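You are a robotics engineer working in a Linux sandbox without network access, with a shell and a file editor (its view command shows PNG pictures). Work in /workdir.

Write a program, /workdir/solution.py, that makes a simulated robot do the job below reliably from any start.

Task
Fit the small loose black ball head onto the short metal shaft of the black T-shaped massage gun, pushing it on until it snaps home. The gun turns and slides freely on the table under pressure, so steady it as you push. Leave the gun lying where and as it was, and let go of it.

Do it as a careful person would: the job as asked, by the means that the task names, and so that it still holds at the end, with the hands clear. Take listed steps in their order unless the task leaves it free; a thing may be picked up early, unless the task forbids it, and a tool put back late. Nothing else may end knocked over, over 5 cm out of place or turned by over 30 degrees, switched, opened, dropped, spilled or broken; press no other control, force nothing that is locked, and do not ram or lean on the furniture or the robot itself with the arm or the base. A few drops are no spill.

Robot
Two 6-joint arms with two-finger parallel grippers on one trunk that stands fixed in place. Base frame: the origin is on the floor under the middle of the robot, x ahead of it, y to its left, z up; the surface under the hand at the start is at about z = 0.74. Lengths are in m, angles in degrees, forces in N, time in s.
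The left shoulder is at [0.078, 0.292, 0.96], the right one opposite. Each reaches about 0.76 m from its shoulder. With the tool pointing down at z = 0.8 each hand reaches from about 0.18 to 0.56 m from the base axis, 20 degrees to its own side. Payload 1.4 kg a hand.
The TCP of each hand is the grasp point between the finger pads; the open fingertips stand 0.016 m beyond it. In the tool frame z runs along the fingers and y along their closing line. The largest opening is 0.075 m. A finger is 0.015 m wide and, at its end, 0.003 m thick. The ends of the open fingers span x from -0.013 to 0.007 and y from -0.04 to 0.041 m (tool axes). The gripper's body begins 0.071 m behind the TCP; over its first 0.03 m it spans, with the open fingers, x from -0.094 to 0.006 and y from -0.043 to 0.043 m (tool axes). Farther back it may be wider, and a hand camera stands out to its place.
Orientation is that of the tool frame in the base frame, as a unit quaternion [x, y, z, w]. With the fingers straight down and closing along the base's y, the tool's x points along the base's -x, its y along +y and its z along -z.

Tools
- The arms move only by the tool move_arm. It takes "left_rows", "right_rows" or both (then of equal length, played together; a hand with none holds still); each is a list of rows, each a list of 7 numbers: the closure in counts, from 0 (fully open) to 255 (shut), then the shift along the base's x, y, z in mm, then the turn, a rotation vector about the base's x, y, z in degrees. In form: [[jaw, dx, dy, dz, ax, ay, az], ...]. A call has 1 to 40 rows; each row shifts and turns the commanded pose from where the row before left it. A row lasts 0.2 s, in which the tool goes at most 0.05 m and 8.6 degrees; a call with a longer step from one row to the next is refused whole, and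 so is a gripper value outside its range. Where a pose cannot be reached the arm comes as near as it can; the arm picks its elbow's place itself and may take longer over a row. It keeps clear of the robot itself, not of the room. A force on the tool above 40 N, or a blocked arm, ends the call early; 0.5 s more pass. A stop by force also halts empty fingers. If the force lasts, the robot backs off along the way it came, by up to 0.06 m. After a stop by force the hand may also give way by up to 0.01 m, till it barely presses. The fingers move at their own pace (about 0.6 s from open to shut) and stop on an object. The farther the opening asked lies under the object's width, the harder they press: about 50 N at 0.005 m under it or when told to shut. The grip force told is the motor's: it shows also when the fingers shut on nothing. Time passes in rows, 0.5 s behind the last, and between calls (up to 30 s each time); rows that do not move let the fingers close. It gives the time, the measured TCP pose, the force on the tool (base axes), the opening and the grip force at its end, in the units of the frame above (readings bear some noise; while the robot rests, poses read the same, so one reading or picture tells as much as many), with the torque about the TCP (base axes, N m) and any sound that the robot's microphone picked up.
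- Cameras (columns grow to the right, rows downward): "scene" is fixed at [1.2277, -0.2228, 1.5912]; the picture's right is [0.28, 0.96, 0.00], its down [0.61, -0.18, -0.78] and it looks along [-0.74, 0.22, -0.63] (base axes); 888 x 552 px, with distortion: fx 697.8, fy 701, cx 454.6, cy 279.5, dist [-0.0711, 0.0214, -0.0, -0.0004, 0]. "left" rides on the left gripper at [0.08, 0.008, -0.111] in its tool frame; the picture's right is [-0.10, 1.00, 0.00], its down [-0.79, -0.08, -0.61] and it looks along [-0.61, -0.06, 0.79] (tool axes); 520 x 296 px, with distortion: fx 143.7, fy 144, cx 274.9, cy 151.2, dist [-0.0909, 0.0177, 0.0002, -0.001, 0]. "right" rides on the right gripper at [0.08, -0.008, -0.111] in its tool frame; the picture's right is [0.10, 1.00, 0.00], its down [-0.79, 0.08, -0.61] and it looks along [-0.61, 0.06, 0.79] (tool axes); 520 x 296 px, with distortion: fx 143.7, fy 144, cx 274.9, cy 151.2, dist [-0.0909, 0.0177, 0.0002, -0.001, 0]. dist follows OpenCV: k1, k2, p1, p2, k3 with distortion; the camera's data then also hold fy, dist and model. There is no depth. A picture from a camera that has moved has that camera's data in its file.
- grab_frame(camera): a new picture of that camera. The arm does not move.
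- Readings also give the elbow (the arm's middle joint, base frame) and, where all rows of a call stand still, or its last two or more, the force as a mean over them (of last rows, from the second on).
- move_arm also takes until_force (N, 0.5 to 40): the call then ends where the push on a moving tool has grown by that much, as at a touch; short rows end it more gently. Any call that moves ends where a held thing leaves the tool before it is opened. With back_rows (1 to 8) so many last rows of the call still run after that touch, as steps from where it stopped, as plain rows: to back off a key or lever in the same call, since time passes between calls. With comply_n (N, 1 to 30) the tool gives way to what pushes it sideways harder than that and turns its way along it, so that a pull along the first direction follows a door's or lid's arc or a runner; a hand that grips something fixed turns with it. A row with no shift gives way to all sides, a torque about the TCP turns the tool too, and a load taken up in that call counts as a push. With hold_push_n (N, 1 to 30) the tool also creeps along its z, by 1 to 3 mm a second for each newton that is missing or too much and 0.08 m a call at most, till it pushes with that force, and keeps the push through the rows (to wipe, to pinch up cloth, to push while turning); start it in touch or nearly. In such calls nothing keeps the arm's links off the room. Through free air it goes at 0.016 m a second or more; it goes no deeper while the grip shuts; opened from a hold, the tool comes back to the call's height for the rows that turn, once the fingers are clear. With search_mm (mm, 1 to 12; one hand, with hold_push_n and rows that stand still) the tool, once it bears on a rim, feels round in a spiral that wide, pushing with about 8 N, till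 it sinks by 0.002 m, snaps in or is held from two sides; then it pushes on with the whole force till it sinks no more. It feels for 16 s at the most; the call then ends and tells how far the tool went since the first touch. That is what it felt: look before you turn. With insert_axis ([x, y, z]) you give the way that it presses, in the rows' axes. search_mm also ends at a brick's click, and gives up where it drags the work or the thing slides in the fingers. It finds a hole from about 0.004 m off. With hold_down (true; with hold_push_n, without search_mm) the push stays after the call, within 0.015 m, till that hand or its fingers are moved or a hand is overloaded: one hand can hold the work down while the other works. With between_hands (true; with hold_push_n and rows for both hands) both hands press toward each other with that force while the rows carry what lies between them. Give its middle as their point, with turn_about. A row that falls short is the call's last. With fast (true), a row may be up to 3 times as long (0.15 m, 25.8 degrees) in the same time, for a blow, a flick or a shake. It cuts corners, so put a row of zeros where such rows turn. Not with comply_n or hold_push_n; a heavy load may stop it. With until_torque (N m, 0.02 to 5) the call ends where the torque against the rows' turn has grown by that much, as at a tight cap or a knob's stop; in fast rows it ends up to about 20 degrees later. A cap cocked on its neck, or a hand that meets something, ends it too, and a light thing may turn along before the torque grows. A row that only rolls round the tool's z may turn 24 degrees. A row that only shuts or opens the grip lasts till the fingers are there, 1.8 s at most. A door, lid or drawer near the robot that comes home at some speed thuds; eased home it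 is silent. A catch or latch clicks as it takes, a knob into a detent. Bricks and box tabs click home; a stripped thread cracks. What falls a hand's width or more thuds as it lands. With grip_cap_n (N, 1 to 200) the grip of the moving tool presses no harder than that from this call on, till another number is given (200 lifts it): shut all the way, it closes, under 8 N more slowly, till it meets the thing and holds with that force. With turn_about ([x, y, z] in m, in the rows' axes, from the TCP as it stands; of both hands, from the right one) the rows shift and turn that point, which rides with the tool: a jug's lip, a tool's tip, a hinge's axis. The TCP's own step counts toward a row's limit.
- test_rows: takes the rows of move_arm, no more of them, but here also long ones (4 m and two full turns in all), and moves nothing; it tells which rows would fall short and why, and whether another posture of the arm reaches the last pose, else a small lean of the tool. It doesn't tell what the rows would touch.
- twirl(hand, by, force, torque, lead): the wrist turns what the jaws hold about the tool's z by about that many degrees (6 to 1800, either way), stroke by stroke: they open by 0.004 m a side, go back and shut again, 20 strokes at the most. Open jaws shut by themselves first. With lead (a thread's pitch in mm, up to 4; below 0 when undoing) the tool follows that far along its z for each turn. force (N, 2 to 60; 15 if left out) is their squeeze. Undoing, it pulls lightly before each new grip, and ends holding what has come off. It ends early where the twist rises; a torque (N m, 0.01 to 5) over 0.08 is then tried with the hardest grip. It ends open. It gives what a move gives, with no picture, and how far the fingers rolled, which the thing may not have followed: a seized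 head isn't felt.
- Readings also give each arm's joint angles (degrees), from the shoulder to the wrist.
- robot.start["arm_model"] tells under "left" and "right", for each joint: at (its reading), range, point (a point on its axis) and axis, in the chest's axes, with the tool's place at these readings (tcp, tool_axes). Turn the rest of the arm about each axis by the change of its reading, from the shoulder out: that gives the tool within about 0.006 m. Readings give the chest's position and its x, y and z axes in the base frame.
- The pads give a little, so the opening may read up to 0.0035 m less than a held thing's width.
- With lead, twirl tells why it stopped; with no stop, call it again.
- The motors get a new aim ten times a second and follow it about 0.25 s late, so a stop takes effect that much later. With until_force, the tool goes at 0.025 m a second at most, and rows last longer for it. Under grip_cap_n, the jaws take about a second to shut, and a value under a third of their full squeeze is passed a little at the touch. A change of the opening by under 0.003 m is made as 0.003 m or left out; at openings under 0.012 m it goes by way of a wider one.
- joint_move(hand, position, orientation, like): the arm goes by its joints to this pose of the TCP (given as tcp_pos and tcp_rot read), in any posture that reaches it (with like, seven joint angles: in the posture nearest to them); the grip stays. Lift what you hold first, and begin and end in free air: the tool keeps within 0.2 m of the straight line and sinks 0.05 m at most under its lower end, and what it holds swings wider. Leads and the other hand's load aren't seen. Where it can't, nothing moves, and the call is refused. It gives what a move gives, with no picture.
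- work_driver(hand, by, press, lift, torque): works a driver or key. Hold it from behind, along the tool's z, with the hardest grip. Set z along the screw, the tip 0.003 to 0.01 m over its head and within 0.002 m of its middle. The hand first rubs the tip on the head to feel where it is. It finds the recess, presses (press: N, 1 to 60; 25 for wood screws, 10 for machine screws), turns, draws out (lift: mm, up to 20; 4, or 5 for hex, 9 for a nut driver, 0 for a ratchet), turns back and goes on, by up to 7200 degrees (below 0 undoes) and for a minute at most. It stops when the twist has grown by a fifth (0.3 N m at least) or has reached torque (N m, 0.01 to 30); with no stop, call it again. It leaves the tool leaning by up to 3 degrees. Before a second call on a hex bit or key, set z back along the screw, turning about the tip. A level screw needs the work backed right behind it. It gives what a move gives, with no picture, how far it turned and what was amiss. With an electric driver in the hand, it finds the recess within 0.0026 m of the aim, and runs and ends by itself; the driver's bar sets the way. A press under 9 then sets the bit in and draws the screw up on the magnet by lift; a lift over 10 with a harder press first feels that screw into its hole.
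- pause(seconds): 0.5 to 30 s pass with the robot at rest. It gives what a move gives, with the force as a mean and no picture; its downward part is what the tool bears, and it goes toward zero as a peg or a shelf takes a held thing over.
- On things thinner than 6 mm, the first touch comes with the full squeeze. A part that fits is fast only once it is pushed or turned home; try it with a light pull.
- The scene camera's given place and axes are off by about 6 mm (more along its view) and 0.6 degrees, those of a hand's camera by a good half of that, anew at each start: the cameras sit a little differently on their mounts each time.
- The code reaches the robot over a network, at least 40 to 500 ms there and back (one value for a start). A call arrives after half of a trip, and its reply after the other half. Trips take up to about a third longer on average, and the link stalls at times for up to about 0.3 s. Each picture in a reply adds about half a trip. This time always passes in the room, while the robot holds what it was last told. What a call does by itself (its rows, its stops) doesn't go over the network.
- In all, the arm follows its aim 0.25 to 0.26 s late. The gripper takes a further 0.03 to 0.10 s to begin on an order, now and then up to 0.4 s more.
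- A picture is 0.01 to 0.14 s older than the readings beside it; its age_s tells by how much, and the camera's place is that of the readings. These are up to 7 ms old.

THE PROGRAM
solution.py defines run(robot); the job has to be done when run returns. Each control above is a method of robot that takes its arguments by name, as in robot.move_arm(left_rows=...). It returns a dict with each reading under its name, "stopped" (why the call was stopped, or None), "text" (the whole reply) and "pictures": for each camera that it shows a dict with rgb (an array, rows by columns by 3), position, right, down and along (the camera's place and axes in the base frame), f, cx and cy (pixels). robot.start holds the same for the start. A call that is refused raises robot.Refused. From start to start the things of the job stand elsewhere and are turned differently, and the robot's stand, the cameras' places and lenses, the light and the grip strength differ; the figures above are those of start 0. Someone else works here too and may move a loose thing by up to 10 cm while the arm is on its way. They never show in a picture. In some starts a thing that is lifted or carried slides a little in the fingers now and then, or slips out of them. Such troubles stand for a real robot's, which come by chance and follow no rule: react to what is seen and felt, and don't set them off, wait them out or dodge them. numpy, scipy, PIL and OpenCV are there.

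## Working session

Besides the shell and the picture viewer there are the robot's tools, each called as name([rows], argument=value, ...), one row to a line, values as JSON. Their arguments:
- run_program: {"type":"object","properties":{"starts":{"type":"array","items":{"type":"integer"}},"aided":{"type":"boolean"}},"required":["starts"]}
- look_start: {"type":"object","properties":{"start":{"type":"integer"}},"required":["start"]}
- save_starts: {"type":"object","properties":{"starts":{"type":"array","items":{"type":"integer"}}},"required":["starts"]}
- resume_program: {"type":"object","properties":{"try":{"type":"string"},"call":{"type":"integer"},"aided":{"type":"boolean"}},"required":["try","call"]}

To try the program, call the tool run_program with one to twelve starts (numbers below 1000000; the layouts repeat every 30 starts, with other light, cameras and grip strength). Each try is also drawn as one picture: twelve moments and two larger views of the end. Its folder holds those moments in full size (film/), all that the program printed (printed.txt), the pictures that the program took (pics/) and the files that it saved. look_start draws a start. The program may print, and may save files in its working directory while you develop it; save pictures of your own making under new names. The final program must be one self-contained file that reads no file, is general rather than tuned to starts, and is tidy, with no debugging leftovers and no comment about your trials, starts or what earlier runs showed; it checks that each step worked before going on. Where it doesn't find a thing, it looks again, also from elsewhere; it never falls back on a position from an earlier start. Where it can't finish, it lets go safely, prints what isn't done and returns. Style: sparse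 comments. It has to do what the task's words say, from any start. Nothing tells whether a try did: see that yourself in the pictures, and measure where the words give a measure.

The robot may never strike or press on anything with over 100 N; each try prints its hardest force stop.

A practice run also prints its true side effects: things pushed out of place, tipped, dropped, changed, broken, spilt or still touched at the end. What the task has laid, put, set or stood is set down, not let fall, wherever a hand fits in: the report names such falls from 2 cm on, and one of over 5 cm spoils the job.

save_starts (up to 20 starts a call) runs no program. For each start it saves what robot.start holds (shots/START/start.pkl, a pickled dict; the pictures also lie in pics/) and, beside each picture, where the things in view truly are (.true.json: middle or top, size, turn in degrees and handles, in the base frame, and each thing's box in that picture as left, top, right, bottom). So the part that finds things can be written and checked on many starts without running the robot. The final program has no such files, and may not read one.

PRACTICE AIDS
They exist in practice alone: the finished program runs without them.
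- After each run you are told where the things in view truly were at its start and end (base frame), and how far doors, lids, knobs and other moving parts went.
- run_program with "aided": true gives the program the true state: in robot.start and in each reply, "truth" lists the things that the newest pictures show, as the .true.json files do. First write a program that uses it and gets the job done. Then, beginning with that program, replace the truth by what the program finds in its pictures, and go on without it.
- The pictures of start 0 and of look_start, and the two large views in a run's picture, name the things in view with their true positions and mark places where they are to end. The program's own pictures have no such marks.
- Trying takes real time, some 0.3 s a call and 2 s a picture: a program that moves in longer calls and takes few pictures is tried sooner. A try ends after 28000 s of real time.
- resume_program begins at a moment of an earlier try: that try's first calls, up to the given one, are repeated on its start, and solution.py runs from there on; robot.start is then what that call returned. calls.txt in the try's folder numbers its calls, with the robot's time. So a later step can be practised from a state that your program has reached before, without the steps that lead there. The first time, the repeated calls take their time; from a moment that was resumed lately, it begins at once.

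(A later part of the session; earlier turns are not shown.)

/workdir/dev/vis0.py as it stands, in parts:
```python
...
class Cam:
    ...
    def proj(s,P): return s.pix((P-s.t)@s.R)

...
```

```bash
cd /workdir; cat > dev/kin0.py <<'E'
import numpy as np
from scipy.spatial.transform import Rotation as Ro
def unit(v): return v/np.linalg.norm(v,axis=-1,keepdims=True)
def fk_model(m,q,chest):
    R=np.array(m['tool_axes']).T; p=np.array(m['tcp'],float)
    for i in range(6,-1,-1):
        a=np.array(m['axis'][i],float)
        if not a.any(): continue
        Q=Ro.from_rotvec(unit(a)*(q[i]-m['at'][i]),degrees=True).as_matrix(); c=np.array(m['point'][i])
        p=c+Q@(p-c); R=Q@R
    return p+chest,R
if __name__=='__main__':
    import pickle
    np.set_printoptions(precision=4,suppress=True)
    for s in (0,5,9,26):
        d=pickle.load(open(f'shots/{s}/start.pkl','rb'))
        for h in('left','right'):
            m=d['arm_model'][h]; P=np.array(m['point']); A=np.array(m['axis']); R=np.array(m['tool_axes']).T; t=np.array(m['tcp'])
            # wrist centre
            x=np.linalg.lstsq(np.c_[A[5],-A[6]],P[6]-P[5],rcond=None)[0]; W=P[5]+A[5]*x[0]
            n=A[1]; rad=np.cross(n,[0,0,1])
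            pl=lambda v:np.array([v@rad,v[2],v@n])
            a=[pl(P[1]-P[0]),pl(P[3]-P[1]),pl(P[4]-P[3]),pl(W-P[4])]
            print(h,m['at'],'W in tool',(W-t)@R,[ (round(np.hypot(*v[:2]),4),round(np.degrees(np.arctan2(v[1],v[0])),2),round(v[2],4)) for v in a],np.degrees(np.arctan2(rad[1],rad[0])), A[6]@R)
E
python3 dev/kin0.py | sed 's/np.float64//g'
```

```text
left [24.0, 3.82, 0.0, 94.38, 81.47, 89.88, 24.03] W in tool [-0.044   0.0001 -0.1663] [((0.0456), (63.88), (-0.0)), ((0.264), (86.2), (0.0)), ((0.2523), (5.55), (0.0)), ((0.074), (-89.7), (0.0))] -23.99681105745724 [-0.  0. -1.]
right [37.31, 26.85, 0.0, 80.52, 72.23, 90.28, 37.16] W in tool [-0.044  -0.     -0.1663] [((0.0455), (63.96), (-0.0)), ((0.264), (63.15), (0.0)), ((0.2522), (-3.61), (0.0)), ((0.074), (-89.56), (-0.0))] 37.31566764712628 [-0.     -0.      1.0001]
left [19.67, 18.78, 0.0, 91.97, 69.04, 90.34, 19.63] W in tool [-0.044  -0.0001 -0.1663] [((0.0455), (63.95), (-0.0001)), ((0.264), (71.2), (0.0)), ((0.2522), (-6.97), (0.0)), ((0.074), (-89.76), (-0.0))] -19.663459236102486 [-0. -0. -1.]
right [35.93, 24.31, 0.0, 84.16, 71.04, 90.33, 35.71] W in tool [-0.0439  0.     -0.1662] [((0.0455), (63.89), (0.0)), ((0.264), (65.7), (-0.0001)), ((0.2522), (-4.71), (0.0001)), ((0.074), (-89.54), (-0.0))] 35.931326554387816 [-0.     -0.      0.9999]
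left [14.45, 10.77, 0.0, 90.5, 78.44, 90.38, 14.41] W in tool [-0.0441  0.0001 -0.1663] [((0.0455), (63.9), (-0.0)), ((0.2639), (79.24), (-0.0)), ((0.2523), (2.5), (-0.0)), ((0.074), (-89.71), (0.0))] -14.447566486666163 [-0.      0.0001 -1.0001]
right [34.12, 21.15, 0.0, 88.64, 69.61, 90.18, 34.02] W in tool [-0.044   0.     -0.1663] [((0.0455), (64.01), (0.0)), ((0.264), (68.83), (0.0)), ((0.2523), (-6.03), (-0.0)), ((0.074), (-89.43), (-0.0))] 34.11753330670729 [-0.     -0.      0.9999]
left [25.37, 5.63, 0.0, 96.92, 77.36, 90.03, 25.21] W in tool [-0.044  -0.     -0.1663] [((0.0455), (63.9), (-0.0)), ((0.264), (84.39), (-0.0)), ((0.2523), (1.23), (0.0001)), ((0.0741), (-89.87), (-0.0))] -25.37097470726834 [ 0. -0. -1.]
right [29.99, 13.97, 0.0, 81.93, 83.83, 90.22, 29.83] W in tool [-0.0441  0.0001 -0.1663] [((0.0455), (63.96), (0.0)), ((0.264), (76.03), (0.0)), ((0.2523), (7.84), (-0.0)), ((0.074), (-89.75), (-0.0))] 29.987938628955128 [0.     0.0001 1.    ]
```

```bash
cd /workdir; cat > dev/xp.py <<'E'
import numpy as np
from scipy.spatial.transform import Rotation as Ro
np.set_printoptions(precision=1,suppress=True,linewidth=200)
DOWN=Ro.from_quat([0,1,0,0])
def rz(a): return Ro.from_euler('z',a,degrees=True)
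def rv(v): return Ro.from_rotvec(v,degrees=True)
class X:
    def __init__(s,robot):
        s.robot=robot; s.r=robot.start
        s.cmd={h:s.pose(h) for h in('left','right')}; s.jaw={h:(0 if s.r[h+'_finger_gap']>.07 else 255) for h in s.cmd}
    def pose(s,h): return np.array(s.r[h+'_tcp_pos']), Ro.from_quat(s.r[h+'_tcp_rot'])
    def thing(s,n): return [t for t in s.r['truth'] if t['name']==n][0]
    def ball(s): return np.array(s.thing('ball head')['centre'])
    def gun(s):
        g=s.thing('massage gun'); R=rz(g['yaw']); return np.array(g['centre'])+R.apply([.046,.047,.001]),R
    def rel(s):
        t,R=s.gun(); return R.inv().apply(s.ball()-t)*1000
    def go(s,step=.025,ang=6,tail=1,tag='',kw={},**tg):
        n=1
        for h,(p,R) in tg.items():
            p0,R0=s.cmd[h]; n=max(n,np.ceil(np.linalg.norm(p-p0)/step),np.ceil(np.degrees((R*R0.inv()).magnitude())/ang))
        n=int(n); a={}
        for h,(p,R) in tg.items():
            p0,R0=s.cmd[h]; a[h+'_rows']=[[s.jaw[h],*((p-p0)*1000/n),*((R*R0.inv()).as_rotvec(degrees=True)/n)]]*n+[[s.jaw[h],0,0,0,0,0,0]]*tail
            s.cmd[h]=(np.array(p),R)
        s.r=s.robot.move_arm(**a,**kw); s.say(tag,tg)
    def say(s,tag,hs):
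        o=f"{s.r['clock']:6.1f} {tag}"
        for h in hs:
            p,R=s.pose(h); pc,Rc=s.cmd[h]
            o+=f" {h[0]}: p{p*1000} e{(p-pc)*1000} r{(R*Rc.inv()).as_rotvec(degrees=True)} F{np.array(s.r.get(h+'_mean force',s.r[h+'_wrist_force']))} g{s.r[h+'_finger_gap']*1000:.1f}"
        extra={k:v for k,v in s.r.items() if not k.startswith(('left','right','chest')) and k not in('text','clock','truth','pictures') and v}
        print(o,extra or '')
    def by(s,h,d,**k): s.go(**{h:(s.cmd[h][0]+np.array(d)/1000,s.cmd[h][1])},**k)
    def grip(s,h,j,**k): s.jaw[h]=j; s.go(**{h:s.cmd[h]},tail=0,tag='grip',**k)
    def look(s,*cams):
        for c in cams: s.r['truth']=s.robot.grab_frame(camera=c)['truth']
E
cat > solution.py <<'E'
import sys; sys.path.insert(0,'/workdir/dev')
from xp import *
def run(robot):
    x=X(robot)
    x.go(right=(np.array([.42,-.2,.80]),DOWN),tail=0,tag='move')
    for i in range(2): x.by('right',[0,0,0],tail=0,tag='rest')
    for ax in range(3):
        for d in(1,1,1,1,2,-1,-1,-1,-1,-2,-2):
            v=np.zeros(3); v[ax]=d; x.by('right',v,tag=f'{ax}:{d}')
    x.grip('right',255)
    x.by('right',[0,0,-30])
    for i in range(12): x.by('right',[0,0,-4],tail=2,tag='press')
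    for i in range(3): x.by('right',[0,4,0],tail=2,tag='side')
    x.by('right',[0,-12,60],tail=2,tag='up')
    x.by('right',[0,0,-60],step=.004,tail=0,tag='until',kw=dict(until_force=6)); print(x.r['text'])
    x.by('right',[0,0,0],tail=2,tag='rest')
    x.by('right',[0,0,40],tail=2,tag='up')
E
```

```text
(no output)
```

run_program(starts=[3], aided=true)

```text
start 3: the program ran to its end; ended at 66 s after 57 calls; force stops 0; side effects: none; picture: runs/005_start3/film.png
truly, at the start (base frame, m): massage gun middle [0.487, 0.027, 0.76], turned -95.0 degrees; ball head middle [0.42, -0.11, 0.755], turned -90.0 degrees; flat side panel middle [0.665, 0.219, 0.74], its own corners [[0.559, 0.277, 0.74], [0.557, 0.165, 0.74], [0.772, 0.161, 0.74], [0.774, 0.273, 0.74]], 100% lying open; flask cup middle [0.608, -0.365, 0.972], turned -70.0 degrees; mate cup middle [0.608, -0.267, 0.788], turned -90.0 degrees; vacuum flask middle [0.608, -0.365, 0.857], turned -70.0 degrees; flat side panel middle [0.726, 0.211, 0.741], its own corners [[0.622, 0.273, 0.741], [0.615, 0.162, 0.741], [0.83, 0.148, 0.74], [0.837, 0.26, 0.74]], 100% lying open; inner tier steel tube middle [0.617, 0.502, 0.951], turned -164.0 degrees; panel sleeve middle [0.616, 0.506, 0.951], turned -164.0 degrees; phone middle [0.697, -0.12, 0.79], turned -130.0 degrees
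truly, at the end (base frame, m): massage gun middle [0.487, 0.027, 0.76], turned -95.0 degrees; ball head middle [0.42, -0.11, 0.755], turned -90.0 degrees; mate cup middle [0.608, -0.267, 0.788], turned -90.0 degrees; vacuum flask middle [0.608, -0.365, 0.857], turned -70.0 degrees; phone middle [0.697, -0.12, 0.79], turned -130.0 degrees; pen middle [0.6, -0.46, 0.745], turned -30.0 degrees; flask cup middle [0.608, -0.365, 0.972], turned -70.0 degrees; black case middle [0.745, -0.366, 0.767], turned -130.0 degrees; carton lid middle [0.783, -0.188, 0.795], turned to -0.0 degrees (shut 0.0, open 170.0); flat side panel middle [0.665, 0.219, 0.74], its own corners [[0.559, 0.277, 0.74], [0.557, 0.165, 0.74], [0.772, 0.161, 0.74], [0.774, 0.273, 0.74]], 100% lying open; green carton middle [0.783, -0.188, 0.767], turned -130.0 degrees; flat side panel middle [0.726, 0.211, 0.741], its own corners [[0.622, 0.273, 0.741], [0.615, 0.162, 0.741], [0.83, 0.148, 0.74], [0.837, 0.26, 0.74]], 100% lying open; loose steel tube middle [0.791, -0.022, 0.745], turned -92.0 degrees; loose steel tube middle [0.779, 0.003, 0.745], turned -90.0 degrees; parts tray middle [0.52, -0.62, 0.757], turned -10.0 degrees; instruction leaflet middle [0.846, -0.286, 0.794], its own corners [[0.881, -0.159, 0.804], [0.728, -0.344, 0.806], [0.813, -0.413, 0.8], [0.963, -0.228, 0.779]], 100% lying open
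truly, parts that move: carton lid turns from 0 (shut) to 170 (open) degrees: -0 at the start, -0 to -0 on the way, -0 at the end
.1 -0.6  0. ] F[-1.8  0.1  6.7] g0.0 
  50.2 press r: p[ 419.8 -200.3  754.5] e[ 1.8  1.7 18.5] r[ 0.1 -0.6  0. ] F[-2.7 -0.4  9. ] g0.0 
  51.5 press r: p[ 419.8 -200.3  754.2] e[ 1.8  1.7 22.2] r[ 0.1 -0.6  0. ] F[-3.5 -0.9 10.7] g0.0 
  52.7 press r: p[ 420.  -200.3  753.9] e[ 2.   1.7 25.9] r[ 0.2 -0.6  0. ] F[-4.3 -0.8 12.9] g0.0 
  53.9 press r: p[ 419.9 -199.9  753.6] e[ 1.9  2.1 29.6] r[ 0.2 -0.5  0. ] F[-5.8 -1.4 14.5] g0.0 
  55.1 press r: p[ 420.1 -200.   753.2] e[ 2.1  2.  33.2] r[ 0.2 -0.3  0. ] F[-6.1 -1.2 16.8] g0.0 
  56.3 side r: p[ 419.8 -198.5  753.3] e[ 1.8 -0.5 33.3] r[0.1 0.  0.2] F[-4.6 -2.  16.2] g0.0 
  57.5 side r: p[ 419.7 -197.7  753.2] e[ 1.7 -3.7 33.2] r[0.  0.2 0.1] F[-4.6 -3.2 17.1] g0.0 
  58.8 side r: p[ 419.7 -197.1  753.3] e[ 1.7 -7.1 33.3] r[-0.7  0.1  0.1] F[-4.2 -4.2 16.6] g0.0 
  60.4 up r: p[ 417.2 -201.5  775.9] e[-0.8  0.5 -4.1] r[-0.6  0.1  0.1] F[ 3.6  2.1 -2.1] g0.0 
  63.0 until r: p[ 421.  -201.5  755.9] e[ 3.   0.5 35.9] r[-0.6 -0.7  0. ] F[-0.5  0.1  0.8] g0.0 {'stopped': "stopped in row 10 (right hand): the force on the tool changed by as much as was asked; the commanded pose now lies on the row's line, as far along as the tool got", 'stopped in row 10 (right hand)': "the force on the tool changed by as much as was asked; the commanded pose now lies on the row's line, as far along as the tool got"}
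clock: 63.0
left_tcp_pos: [0.3707, 0.1355, 0.9393]
left_tcp_rot: [0.001, 1.0, -0.005, 0.002]
left_wrist_force: [-0.5, 1.1, -0.1]
left_ft_torque: [0.02, 0.01, -0.01]
left_finger_gap: 0.075
left_grasp_force: 0.0
left_joint angles: [24.7, 26.4, 0.0, 81.1, 72.0, 89.5, 24.6]
left_elbow: [0.185, 0.2429, 1.196]
right_tcp_pos: [0.421, -0.2015, 0.7559]
right_tcp_rot: [0.0, 1.0, -0.005, 0.006]
right_wrist_force: [-0.5, 0.1, 0.8]
right_ft_torque: [-0.03, 0.02, -0.01]
right_finger_gap: 0.0
right_grasp_force: 35.5
right_joint angles: [13.9, 45.8, 0.0, 93.6, 40.0, 90.7, 13.9]
right_elbow: [0.2631, -0.25, 1.1442]
right joints allow a turn about the tool's z of: [100.0, -130.0]
chest position: [0.0, 0.0002, 0.9599]
chest axes: [[1.0, 0.0, 0.0], [0.0, 1.0, 0.0], [0.0, 0.0, 1.0]]
stopped in row 10 (right hand): the force on the tool changed by as much as was asked; the commanded pose now lies on the row's line, as far along as the tool got
  64.3 rest r: p[ 421.1 -201.5  755.9] e[ 3.1  0.5 35.9] r[-0.6 -0.7  0. ] F[0.2 0.1 0.6] g0.0 
  65.7 up r: p[ 418.5 -202.3  788.6] e[ 0.5 -0.3 28.6] r[-0.7 -0.2  0.1] F[ 0.1 -0.2 -2.4] g0.0
```

```bash
cd /workdir; cut -c1-170 runs/005_start3/printed.txt | head -54
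```

```text
   2.6 move r: p[ 416.7 -199.4  804.2] e[-3.3  0.6  4.2] r[-0.1  0.1  0. ] F[-4.1 -0.1  0.3] g75.0 
   3.4 rest r: p[ 416.7 -199.5  804.2] e[-3.3  0.5  4.2] r[-0.1  0.1  0. ] F[-4.2 -0.8  1. ] g75.0 
   4.2 rest r: p[ 416.8 -199.5  804.2] e[-3.2  0.5  4.2] r[-0.1  0.1  0. ] F[-3.6 -0.8  0.6] g75.0 
   5.3 0:1 r: p[ 418.3 -199.1  803.8] e[-2.7  0.9  3.8] r[0. 0. 0.] F[-4.  -0.5  0.4] g75.0 
   6.3 0:1 r: p[ 419.5 -199.3  803.6] e[-2.5  0.7  3.6] r[ 0.  -0.1  0. ] F[-4.8 -1.6  1. ] g75.0 
   7.4 0:1 r: p[ 421.  -198.7  803.2] e[-2.   1.3  3.2] r[ 0.  -0.2  0. ] F[-7.7 -1.9  1.6] g75.0 
   8.4 0:1 r: p[ 423.2 -199.2  803.1] e[-0.8  0.8  3.1] r[ 0.  -0.3  0. ] F[-4.2  0.5  0.2] g75.0 
   9.4 0:2 r: p[ 425.4 -199.1  802.6] e[-0.6  0.9  2.6] r[ 0.  -0.3  0. ] F[-3.9 -0.6  1. ] g75.0 
  10.4 0:-1 r: p[ 425.4 -198.9  802.6] e[0.4 1.1 2.6] r[ 0.1 -0.3  0. ] F[-1.1  0.   0.3] g75.0 
  11.4 0:-1 r: p[ 425.5 -198.8  802.6] e[1.5 1.2 2.6] r[ 0.1 -0.3  0. ] F[0.4 0.6 0.5] g75.0 
  12.4 0:-1 r: p[ 424.5 -198.8  802.2] e[1.5 1.2 2.2] r[ 0.  -0.3  0.1] F[0.6 0.4 0.8] g75.0 
  13.5 0:-1 r: p[ 424.4 -198.8  802.1] e[2.4 1.2 2.1] r[ 0.  -0.3  0.1] F[1.6 0.3 1.3] g75.0 
  14.5 0:-2 r: p[ 420.8 -199.8  799.6] e[ 0.8  0.2 -0.4] r[-0.1  0.3  0.1] F[1.1 0.9 0.6] g75.0 
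  15.5 0:-2 r: p[ 416.9 -200.1  796.8] e[-1.1 -0.1 -3.2] r[-0.2  0.8  0.1] F[ 5.2  0.8 -0.5] g75.0 
  16.5 1:1 r: p[ 416.1 -199.8  796.2] e[-1.9 -0.8 -3.8] r[-0.2  0.9  0.2] F[ 3.4  1.4 -1.3] g75.0 
  17.5 1:1 r: p[ 416.  -199.6  796.2] e[-2.  -1.6 -3.8] r[-0.3  0.9  0.2] F[ 3.   0.4 -1.1] g75.0 
  18.6 1:1 r: p[ 415.7 -199.1  796.3] e[-2.3 -2.1 -3.7] r[-0.3  0.9  0.2] F[ 1.5 -0.4 -0.7] g75.0 
  19.6 1:1 r: p[ 415.6 -198.4  796.3] e[-2.4 -2.4 -3.7] r[-0.2  0.9  0.2] F[ 3.4  0.2 -0.5] g75.0 
  20.6 1:2 r: p[ 415.4 -197.   796.2] e[-2.6 -3.  -3.8] r[-0.2  0.8  0.2] F[ 0.5 -1.1 -1. ] g75.0 
  21.6 1:-1 r: p[ 415.6 -197.1  796.2] e[-2.4 -2.1 -3.8] r[-0.2  0.8  0.1] F[ 3.   0.5 -1. ] g75.0 
  22.6 1:-1 r: p[ 415.8 -197.6  796.3] e[-2.2 -1.6 -3.7] r[-0.2  0.8  0.1] F[ 3.2  0.5 -1.4] g75.0 
  23.6 1:-1 r: p[ 415.9 -197.8  796.4] e[-2.1 -0.8 -3.6] r[-0.2  0.8  0.1] F[ 3.1  0.6 -0.7] g75.0 
  24.7 1:-1 r: p[ 415.9 -198.5  796.6] e[-2.1 -0.5 -3.4] r[-0.2  0.8  0. ] F[ 2.4  0.5 -1.8] g75.0 
  25.7 1:-2 r: p[ 416.2 -199.   796.2] e[-1.8  1.  -3.8] r[-0.2  0.7  0. ] F[ 1.2  1.7 -1. ] g75.0 
  26.7 1:-2 r: p[ 415.6 -200.9  796.1] e[-2.4  1.1 -3.9] r[-0.3  0.8  0. ] F[ 4.9  1.4 -0.9] g75.0 
  27.7 2:1 r: p[ 415.5 -200.9  796.2] e[-2.5  1.1 -4.8] r[-0.3  0.9  0. ] F[ 4.   2.4 -1. ] g75.0 
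  28.7 2:1 r: p[ 415.5 -201.   796.2] e[-2.5  1.  -5.8] r[-0.3  0.9  0. ] F[ 3.4  1.1 -1.2] g75.0 
  29.8 2:1 r: p[ 415.4 -201.3  796.9] e[-2.6  0.7 -6.1] r[-0.3  0.9  0. ] F[ 0.9  0.4 -2.5] g75.0 
  30.8 2:1 r: p[ 415.2 -201.4  797.3] e[-2.8  0.6 -6.7] r[-0.3  0.9  0. ] F[ 0.9  1.  -2.8] g75.0 
  31.8 2:2 r: p[ 414.8 -201.3  799.1] e[-3.2  0.7 -6.9] r[-0.3  0.9  0. ] F[ 1.7  1.4 -1.8] g75.0 
  32.8 2:-1 r: p[ 415.  -201.3  799.1] e[-3.   0.7 -5.9] r[-0.3  0.9  0. ] F[ 2.   0.7 -1.9] g75.0 
  33.8 2:-1 r: p[ 415.1 -201.3  799.1] e[-2.9  0.7 -4.9] r[-0.3  0.9  0. ] F[ 1.9  1.  -1.6] g75.0 
  34.9 2:-1 r: p[ 415.2 -201.3  799. ] e[-2.8  0.7 -4. ] r[-0.3  0.8  0. ] F[ 0.3  1.6 -1.8] g75.0 
  35.9 2:-1 r: p[ 415.8 -201.8  799. ] e[-2.2  0.2 -3. ] r[-0.2  0.7  0. ] F[ 2.9  1.1 -0.7] g75.0 
  36.9 2:-2 r: p[ 416.3 -201.7  798.8] e[-1.7  0.3 -1.2] r[-0.2  0.6  0. ] F[ 1.8  1.  -0.1] g75.0 
  37.9 2:-2 r: p[ 417.  -201.3  798.2] e[-1.   0.7  0.2] r[-0.1  0.3  0. ] F[ 2.2  1.7 -0.3] g75.0 
  39.1 grip r: p[ 416.3 -201.8  796.2] e[-1.7  0.2 -1.8] r[-0.1  0.3  0. ] F[ 1.4  0.5 -0.4] g0.0 
  40.3  r: p[ 420.1 -200.2  773.5] e[2.1 1.8 5.5] r[ 0.1 -0.7  0.1] F[-3.5 -0.2  2.8] g0.0 
  41.6 press r: p[ 420.7 -200.3  770.6] e[2.7 1.7 6.6] r[ 0.1 -0.7  0. ] F[-0.2  0.3  2.1] g0.0 
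  42.8 press r: p[ 419.3 -200.6  765.5] e[1.3 1.4 5.5] r[ 0.1 -0.5  0.1] F[-2.  -0.3  2.1] g0.0 
  44.0 press r: p[ 419.6 -200.5  761.2] e[1.6 1.5 5.2] r[ 0.1 -0.5  0. ] F[-1.7 -0.3  2.4] g0.0 
  45.2 press r: p[ 419.7 -200.4  756.5] e[1.7 1.6 4.5] r[ 0.1 -0.6  0. ] F[ 0.7 -0.2  1.5] g0.0 
  46.4 press r: p[ 420.1 -200.5  755.4] e[2.1 1.5 7.4] r[ 0.1 -0.6  0. ] F[-0.6 -0.3  4.1] g0.0 
  47.7 press r: p[ 420.1 -200.5  755.1] e[ 2.1  1.5 11.1] r[ 0.1 -0.6  0. ] F[-3.9 -1.1  5.4] g0.0 
  48.9 press r: p[ 420.1 -200.4  754.9] e[ 2.1  1.6 14.9] r[ 0.1 -0.6  0. ] F[-1.8  0.1  6.7] g0.0 
  50.2 press r: p[ 419.8 -200.3  754.5] e[ 1.8  1.7 18.5] r[ 0.1 -0.6  0. ] F[-2.7 -0.4  9. ] g0.0 
  51.5 press r: p[ 419.8 -200.3  754.2] e[ 1.8  1.7 22.2] r[ 0.1 -0.6  0. ] F[-3.5 -0.9 10.7] g0.0 
  52.7 press r: p[ 420.  -200.3  753.9] e[ 2.   1.7 25.9] r[ 0.2 -0.6  0. ] F[-4.3 -0.8 12.9] g0.0 
  53.9 press r: p[ 419.9 -199.9  753.6] e[ 1.9  2.1 29.6] r[ 0.2 -0.5  0. ] F[-5.8 -1.4 14.5] g0.0 
  55.1 press r: p[ 420.1 -200.   753.2] e[ 2.1  2.  33.2] r[ 0.2 -0.3  0. ] F[-6.1 -1.2 16.8] g0.0 
  56.3 side r: p[ 419.8 -198.5  753.3] e[ 1.8 -0.5 33.3] r[0.1 0.  0.2] F[-4.6 -2.  16.2] g0.0 
  57.5 side r: p[ 419.7 -197.7  753.2] e[ 1.7 -3.7 33.2] r[0.  0.2 0.1] F[-4.6 -3.2 17.1] g0.0 
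  58.8 side r: p[ 419.7 -197.1  753.3] e[ 1.7 -7.1 33.3] r[-0.7  0.1  0.1] F[-4.2 -4.2 16.6] g0.0 
  60.4 up r: p[ 417.2 -201.5  775.9] e[-0.8  0.5 -4.1] r[-0.6  0.1  0.1] F[ 3.6  2.1 -2.1] g0.0 
```

```bash
cd /workdir; cat > dev/kin.py <<'E'
import numpy as np
from scipy.spatial.transform import Rotation as Ro
UP=np.array([0,0,1.])
def unit(v): return v/np.linalg.norm(v,axis=-1,keepdims=True)
def dot(a,b): return (a*b).sum(-1)
BASE={'left':np.array([.06,.3,.96]),'right':np.array([.06,-.3,.96])}
L0,L1,L2,L3=.02,.264,.2523,.074
WR=np.array([-.044,0,-.1663])
E2,E3=np.radians([175.03,13.76])
LO=np.radians([-140,-88,2,-88,-88,-118]); HI=np.radians([140,118,175,88,88,118])
def ik(h,p,R):
    p=np.asarray(p,float); W=p+R@WR-BASE[h]
    a=np.arctan2(W[...,1],W[...,0]); o=np.zeros_like(a)
    rad=np.stack([np.cos(a),np.sin(a),o],-1); n=np.stack([-np.sin(a),np.cos(a),o],-1)
    z=R[...,2]; side=np.arcsin(np.clip(dot(z,n),-1,1)); e3=np.arctan2(z[...,2],dot(z,rad))
    e3=np.where(e3>np.pi/2,e3-2*np.pi,e3)
    u=np.cos(e3)[...,None]*rad+np.sin(e3)[...,None]*UP
    x0=np.cross(n,u); y0=np.cross(z,x0)
    roll=np.arctan2(dot(R[...,0],y0),dot(R[...,0],x0))
    r=dot(W,rad)-L0-L3*np.cos(e3); hh=W[...,2]-L3*np.sin(e3); d=np.hypot(r,hh)
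    with np.errstate(invalid='ignore'):
        bend=np.arccos((d*d-L1*L1-L2*L2)/(2*L1*L2))
    e1=np.arctan2(hh,r)+np.arctan2(L2*np.sin(bend),L1+L2*np.cos(bend))
    return np.stack([a,np.pi/2-e1,E2-bend,e1-bend-E3-e3,side,roll],-1)
def chain(h,q):
    a,q2,q3,q4,side,roll=np.moveaxis(np.asarray(q)[...,None],-2,0)
    rad=np.cos(a)*[1,0,0]+np.sin(a)*[0,1,0]; n=np.cross(UP,rad)
    e1=np.pi/2-q2; e2=e1+q3-E2; e3=e2-q4-E3
    d=lambda e:np.cos(e)*rad+np.sin(e)*UP
    S=BASE[h]+L0*rad; E=S+L1*d(e1); P=E+L2*d(e2); u=d(e3); W=P+L3*u
    z=np.cos(side)*u+np.sin(side)*n; x0=np.cross(n,u); y0=np.cross(z,x0)
    x=np.cos(roll)*x0+np.sin(roll)*y0
    R=np.stack([x,np.cross(z,x),z],-1); p=W-R@WR
    pts=np.stack([BASE[h]+0*S,S,E,P,W,W],-2); axes=np.stack([UP+0*S,n,-n,n,-x0,z],-2)
    return p,R,pts,axes
def fk(h,q): return chain(h,q)[:2]
def jac(h,q,at=None):
    p,R,pts,ax=chain(h,q); at=p if at is None else at
    return np.swapaxes(np.concatenate([np.cross(ax,at[...,None,:]-pts),ax],-1),-1,-2)
if __name__=='__main__':
    import pickle
    np.set_printoptions(precision=3,suppress=True)
    d=pickle.load(open('shots/3/start.pkl','rb'))
    for h in BASE:
        p=np.array(d[h+'_tcp_pos']);R=Ro.from_quat(d[h+'_tcp_rot']).as_matrix()
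        q=ik(h,p,R); print(np.degrees(q),d['arm_model'][h]['at'],fk(h,q)[0]-p)
    q=np.array([.3,.5,1.5,.4,.3,-.7]); p,R=fk(h,q); print(ik(h,p,R)); J=jac(h,q)
    for i in range(6):
        p2,R2=fk(h,q+np.eye(6)[i]*1e-6); print(np.r_[p2-p,Ro.from_matrix(R2@R.T).as_rotvec()]/1e-6-J[:,i])
    print(np.degrees(ik('right',[0.6186, -0.1504, 1.1045],Ro.from_quat([0.0, 0.642, 0.005, 0.767]).as_matrix())),[20.9, 20.3, 0.0, 107.5, -48.6, 110.2, -3.4])
E
python3 dev/kin.py
cat > dev/overlay.py <<'E'
import sys; sys.path.insert(0,'dev')
from kin import *; from vis0 import Cam
import pickle,cv2
out=[]
for s,h in((9,'left'),(14,'right'),(22,'right'),(7,'left'),(19,'right'),(15,'left')):
    d=pickle.load(open(f'shots/{s}/start.pkl','rb')); cam=Cam(d['pictures']['scene'])
    im=np.clip((cam.rgb[:,:,::-1]/255.)**.6*330,0,255).astype(np.uint8); im=cv2.resize(im,None,fx=2,fy=2,interpolation=cv2.INTER_CUBIC)
    p=np.array(d[h+'_tcp_pos']);R=Ro.from_quat(d[h+'_tcp_rot']).as_matrix(); q=ik(h,p,R); _,_,pts,ax=chain(h,q)
    def line(a,b,c): cv2.line(im,tuple((cam.proj(a)*2).astype(int).tolist()),tuple((cam.proj(b)*2).astype(int).tolist()),c,1)
    def box(lo,hi,c):
        C=np.array([[x,y,z] for x in(lo[0],hi[0]) for y in(lo[1],hi[1]) for z in(lo[2],hi[2])])@R.T+p
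        for i in range(8):
            for b in(1,2,4):
                if not i&b: line(C[i],C[i|b],c)
    box([-.094,-.043,-.101],[.006,.043,-.071],(0,0,255)); box([-.013,-.04,.015],[.007,.04,.016],(0,255,0)); box([-.094,-.075,-.071],[.006,.075,-.06],(0,255,255))
    def sph(c,r):
        cv2.circle(im,tuple((cam.proj(c)*2).astype(int).tolist()),int(2*r*cam.f[0]/((c-cam.t)@cam.R[:,2])),(255,0,0),1)
    sph(p+R@[.08,.008*(1 if h=='left' else -1),-.111],.02); sph(pts[4],.04); sph(pts[3],.045); sph(pts[4]+ax[4]*.06,.04); sph(p+R@[-.044,0,-.12],.035)
    c=(cam.proj(p+R@[-.02,0,-.12])*2).astype(int); im=cv2.copyMakeBorder(im,400,400,400,400,0)
    out.append(im[c[1]+100:c[1]+750,c[0]+100:c[0]+700])
cv2.imwrite('dev/v.png',np.vstack([np.hstack(out[:3]),np.hstack(out[3:])]))
E
python3 dev/overlay.py
```

```text
[-24.711  26.498 107.735  72.104  -0.473 -24.597] [24.71, 26.43, 0.0, 81.16, 72.05, 89.52, 24.6] [0. 0. 0.]
[ 29.428  12.957 104.861  82.734   0.443  29.315] [29.46, 13.0, 0.0, 83.87, 82.76, 89.56, 29.33] [0. 0. 0.]
[ 0.3  0.5  1.5  0.4  0.3 -0.7]
[-0. -0.  0.  0. -0. -0.]
[-0. -0.  0.  0.  0. -0.]
[-0. -0.  0.  0. -0. -0.]
[-0. -0.  0.  0. -0. -0.]
[-0. -0.  0. -0. -0.  0.]
[0. 0. 0. 0. 0. 0.]
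[ 20.946  20.287  81.229 -48.664 -20.237  -3.407] [20.9, 20.3, 0.0, 107.5, -48.6, 110.2, -3.4]
```

View /workdir/dev/v.png

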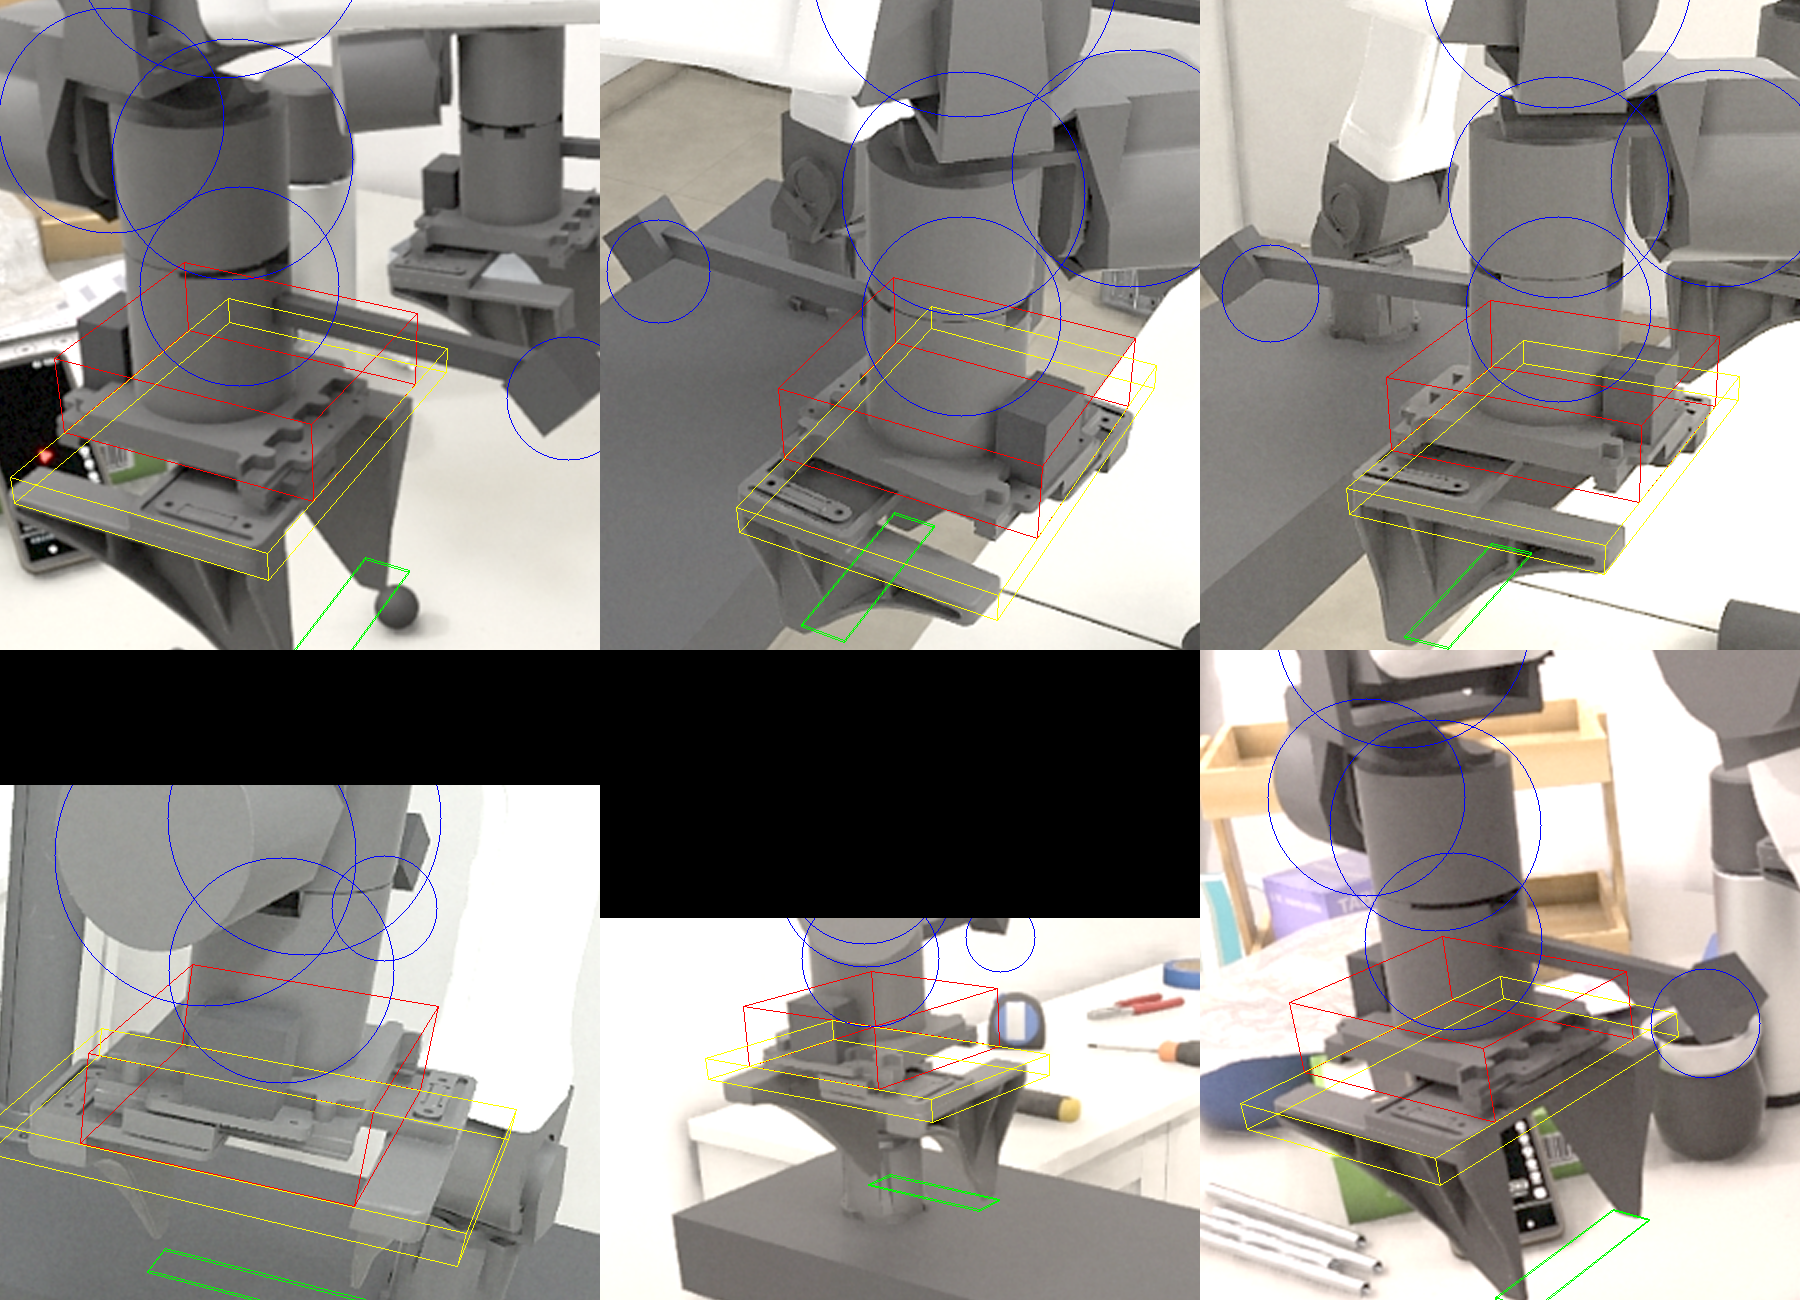

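```bash
cd /workdir; python3 - <<'E'
s=open('dev/kin.py').read()
s=s.replace("np.pi/2-e1,E2-bend,","np.pi/2-e1,bend,").replace("e2=e1+q3-E2","e2=e1-q3").replace("[UP+0*S,n,-n,n,-x0,z]","[UP+0*S,n,n,n,-x0,z]").replace("[-140,-88,2,","[-140,-88,0,").replace("118,175,88","118,161,88")
open('dev/kin.py','w').write(s)
s=open('dev/xp.py').read()
s=s.replace("np.set_print","from kin import *\nimport pickle\nnp.set_print")
s=s.replace("s.r=s.robot.move_arm(**a,**kw); s.say(tag,tg)","""s.r=s.robot.move_arm(**a,**kw); s.say(tag,tg)
        for h in tg: s.log.append((h,tag,s.qc(h),s.q(h),np.r_[s.r.get(h+'_mean force',s.r[h+'_wrist_force']),s.r[h+'_ft_torque']]))
        pickle.dump(s.log,open('log.pkl','wb'))
    def q(s,h): p,R=s.pose(h); return ik(h,p,R.as_matrix())
    def qc(s,h): p,R=s.cmd[h]; return ik(h,p,R.as_matrix())
    def P(s,h,q): p,R=fk(h,q); return p,Ro.from_matrix(R)
    def servo(s,h,p,R,n=3,tag='servo',**k):
        qt=ik(h,p,R.as_matrix())
        for i in range(n):
            d=qt-s.q(h); e=s.qc(h)-s.q(h)
            qc=np.where(abs(d)>.0008,qt+np.sign(d)*np.maximum(B,e*np.sign(d)),s.qc(h))
            s.go(**{h:s.P(h,qc)},tag=tag,**k)
            if np.linalg.norm(s.pose(h)[0]-p)<.0007: break""").replace("s.robot=robot;","s.robot=robot; s.log=[];")
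s=s.replace("class X:","B=np.array([.004,.007,.008,.004,.004,.004])\nK=np.array([80,80,80,10,10,10.])\nclass X:")
open('dev/xp.py','w').write(s)
E
python3 dev/kin.py | tail -9
cat > solution.py <<'E'
import sys; sys.path.insert(0,'/workdir/dev')
from xp import *
def run(robot):
    x=X(robot); ball=x.ball(); t,G=x.gun(); ax=G.apply([1,0,0])
    # gun frame orientations
    Rh=G*rv([-20,0,0])*rv([0,-25,0])*rz(0)*DOWN
    Rb=G*rv([20,0,0])*rv([0,30,0])*rz(180)*DOWN
    ph=t+G.apply([-.092,0,.001]); pb=t+G.apply([.04,0,.006])
    print(np.degrees(ik('left',ph,Rh.as_matrix())),np.degrees(ik('right',pb,Rb.as_matrix())))
    x.go(right=(ball+[0,0,.06],DOWN))
    x.servo('right',ball+[0.002,0,.03],DOWN)
    x.servo('right',ball+[0.002,0,.002],DOWN)
    x.grip('right',255); x.look('right'); print('ball in tool',x.pose('right')[1].inv().apply(x.ball()-x.pose('right')[0])*1000)
    x.by('right',[0,0,40])
    x.go(left=(ph-Rh.apply([0,0,.07]),Rh))
    x.servo('left',ph-Rh.apply([0,0,.04]),Rh); x.look('left')
    x.servo('left',ph,Rh); x.look('left')
    x.grip('left',255); x.look('left','scene'); print(x.thing('massage gun'))
    x.go(right=(pb+ax*.02+[0,0,.02],Rb))
    for i,gx in enumerate((40,32,32,31)):
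        x.look('right'); print('rel',x.rel()); t,G=x.gun()
        x.servo('right',x.pose('right')[0]+G.apply(np.array([gx,0,0])-x.rel())/1000,Rb)
    x.look('right','left','scene'); print('rel',x.rel())
E
```

```text
[29.428 12.957 70.169 82.734  0.443 29.315] [29.46, 13.0, 0.0, 83.87, 82.76, 89.56, 29.33] [0. 0. 0.]
[ 0.3  0.5  1.5  0.4  0.3 -0.7]
[-0. -0.  0. -0. -0.  0.]
[-0. -0.  0. -0.  0. -0.]
[-0. -0.  0. -0. -0. -0.]
[-0. -0.  0. -0. -0. -0.]
[-0. -0.  0. -0. -0. -0.]
[ 0.  0.  0. -0. -0.  0.]
[ 20.946  20.287  93.801 -48.664 -20.237  -3.407] [20.9, 20.3, 0.0, 107.5, -48.6, 110.2, -3.4]
```

```bash
cd /workdir; sed -i 's/rv(\[-20,0,0\])/rv([20,0,0])/' solution.py
```

```text
(no output)
```

run_program(starts=[3], aided=true)

```text
start 3: the program ran to its end; ended at 42 s after 41 calls; force stops 0; side effects: massage gun was pushed out of place; gun head is still touched; picture: runs/006_start3/film.png
truly, at the start (base frame, m): massage gun middle [0.487, 0.027, 0.76], turned -95.0 degrees; ball head middle [0.42, -0.11, 0.755], turned -90.0 degrees; flat side panel middle [0.665, 0.219, 0.74], its own corners [[0.559, 0.277, 0.74], [0.557, 0.165, 0.74], [0.772, 0.161, 0.74], [0.774, 0.273, 0.74]], 100% lying open; flask cup middle [0.608, -0.365, 0.972], turned -70.0 degrees; mate cup middle [0.608, -0.267, 0.788], turned -90.0 degrees; vacuum flask middle [0.608, -0.365, 0.857], turned -70.0 degrees; flat side panel middle [0.726, 0.211, 0.741], its own corners [[0.622, 0.273, 0.741], [0.615, 0.162, 0.741], [0.83, 0.148, 0.74], [0.837, 0.26, 0.74]], 100% lying open; inner tier steel tube middle [0.617, 0.502, 0.951], turned -164.0 degrees; panel sleeve middle [0.616, 0.506, 0.951], turned -164.0 degrees; phone middle [0.697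, -0.12, 0.79], turned -130.0 degrees
truly, at the end (base frame, m): massage gun middle [0.474, -0.028, 0.76], turned -86.0 degrees; ball head middle [0.525, -0.101, 0.76], turned 0.0 degrees; phone middle [0.697, -0.12, 0.79], turned -130.0 degrees; mate cup middle [0.608, -0.267, 0.788], turned -90.0 degrees; flat side panel middle [0.665, 0.219, 0.74], its own corners [[0.559, 0.277, 0.74], [0.557, 0.165, 0.74], [0.772, 0.161, 0.74], [0.774, 0.273, 0.74]], 100% lying open; flat side panel middle [0.726, 0.211, 0.741], its own corners [[0.622, 0.273, 0.741], [0.615, 0.162, 0.741], [0.83, 0.148, 0.74], [0.837, 0.26, 0.74]], 100% lying open; green carton middle [0.783, -0.188, 0.767], turned -130.0 degrees; loose steel tube middle [0.779, 0.003, 0.745], turned -90.0 degrees; carton lid middle [0.783, -0.188, 0.795], turned to -0.0 degrees (shut 0.0, open 170.0); loose steel tube middle [0.791, -0.022, 0.745], turned -92.0 degrees; vacuum flask middle [0.608, -0.365, 0.857], turned -70.0 degrees; loose steel tube middle [0.825, -0.042, 0.745], turned -92.0 degrees; loose steel tube middle [0.82, -0.01, 0.745], turned -92.0 degrees; black case middle [0.745, -0.366, 0.767], turned -130.0 degrees; flask cup middle [0.608, -0.365, 0.972], turned -70.0 degrees; instruction leaflet middle [0.846, -0.286, 0.794], its own corners [[0.881, -0.159, 0.804], [0.728, -0.344, 0.806], [0.813, -0.413, 0.8], [0.963, -0.228, 0.779]], 100% lying open
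truly, parts that move: carton lid turns from 0 (shut) to 170 (open) degrees: -0 at the start, -0 to -0 on the way, -0 at the end
 r: p[ 421.1 -111.2  756.9] e[-2.6  0.3  6.1] r[0.1 0.4 0.4] F[1.6 0.8 2.2] g75.0 
  11.1 grip r: p[ 422.5 -110.3  756.7] e[-1.2  1.2  5.9] r[0.2 0.2 0.2] F[-2.7 -1.   1.9] g25.5 
ball in tool [ 2.5 -5.7  0.7]
  12.5  r: p[ 419.  -112.   783.1] e[-4.7 -0.5 -7.7] r[-0.3  1.1  0.2] F[ 1.   0.4 -1.5] g25.5 
  16.9  l: p[515.   99.7 825. ] e[-3.8 -0.4  3.4] r[-0.1  0.1  0.2] F[-5.6  0.8  1.2] g75.0 
  18.1 servo l: p[527.3  86.9 795.5] e[-2.   2.8  3.1] r[-0.1  0.2 -0.2] F[-3.8  1.9  1.1] g75.0 
  19.1 servo l: p[526.9  86.1 795.9] e[ 0.5  1.2 -1.9] r[ 0.1  0.3 -0.3] F[ 2.9 -1.7  0.3] g75.0 
  20.5 servo l: p[538.7  68.7 773. ] e[-1.4  2.5 11.4] r[-0.   0.1  0.3] F[-6.8  3.7  4.7] g75.0 
  21.6 servo l: p[539.1  68.8 771.7] e[ 0.7  3.4 21.3] r[-0.1  0.1  1. ] F[-7.   4.   9.6] g75.0 
  22.6 servo l: p[539.2  68.8 771.4] e[ 4.5  2.3 32.4] r[-0.5 -0.1  1.5] F[-1.7  2.8 13.6] g75.0 
  23.9 grip l: p[516.3  69.4 759.9] e[-18.4   2.9  20.9] r[-0.5  5.   1. ] F[-5.7  3.9 14.9] g0.0 
{'name': 'massage gun', 'centre': [0.455, -0.044, 0.76], 'size': [0.118, 0.136, 0.042], 'yaw': -108.0, 'tilt': 1, 'foot_top_z': [0.737, 0.782]}
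  28.6  r: p[519.6 -85.9 782.4] e[-5.  -3.2 -4.6] r[-0.6  1.  -0.3] F[ 5.1  2.2 -1.1] g28.0 
rel [23.8 -8.8 12. ]
  30.0 servo r: p[ 528.  -103.2  773.3] e[0.4 0.2 7.8] r[ 0.1 -0.9 -0.2] F[-1.9  0.8  1.8] g28.3 
  31.1 servo r: p[ 526.5 -101.8  767.8] e[-1.  -3.   5.3] r[-0.1 -0.6 -0. ] F[-4.2 -2.   1.5] g28.3 
  32.1 servo r: p[ 528.9 -101.1  770.3] e[-7.1 -3.8 -9.3] r[-0.4  1.1  0.2] F[-1.1  0.1 -1.5] g28.3 
rel [40.5  0.1  0. ]
  33.2 servo r: p[531.1 -91.1 774.8] e[-3.9 -2.8  0.5] r[0.2 0.4 0.4] F[-0.9 -1.5  1.2] g28.3 
  34.3 servo r: p[524.  -94.3 767.8] e[ 2.4 -0.1  6.8] r[ 0.5 -0.9  0.2] F[ 1.8 -0.3  2.5] g28.3 
  35.3 servo r: p[525.7 -95.8 768.4] e[-1.5 -1.2  4.7] r[-0.1 -0.5 -0.1] F[-2.9 -1.1  1.7] g28.3 
rel [34.3 -2.5 -1. ]
  36.5 servo r: p[529.5 -91.2 769.4] e[-1.1 -2.4  3.6] r[-0.3 -0.4 -0.1] F[-2.5 -0.8  1.2] g28.3 
  37.5 servo r: p[528.2 -94.  768.9] e[ 2.4  1.1 -1.1] r[-0.1 -0.8  0.2] F[ 4.1  2.4 -1.7] g28.3 
  38.5 servo r: p[526.7 -92.5 768.4] e[1.3 0.3 1.9] r[ 0.4 -1.   0.2] F[-0.8 -1.6  0.5] g28.3 
rel [32.4 -0.4 -1. ]
  39.7 servo r: p[525.9 -92.  768.5] e[ 0.6 -1.8  0.8] r[ 0.2 -0.7  0.2] F[-3.2 -0.9 -0.4] g28.3 
  40.7 servo r: p[528.7 -90.  770.4] e[-2.5 -2.4 -0.6] r[-0.2  0.2 -0.1] F[-1.2 -0.8  0.6] g28.3 
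  41.8 servo r: p[527.  -92.3 768.5] e[4.3 2.  5.5] r[ 0.4 -1.2 -0.2] F[3.7 1.3 1.8] g28.3 
rel [30.4 -1.2 -1. ]
```

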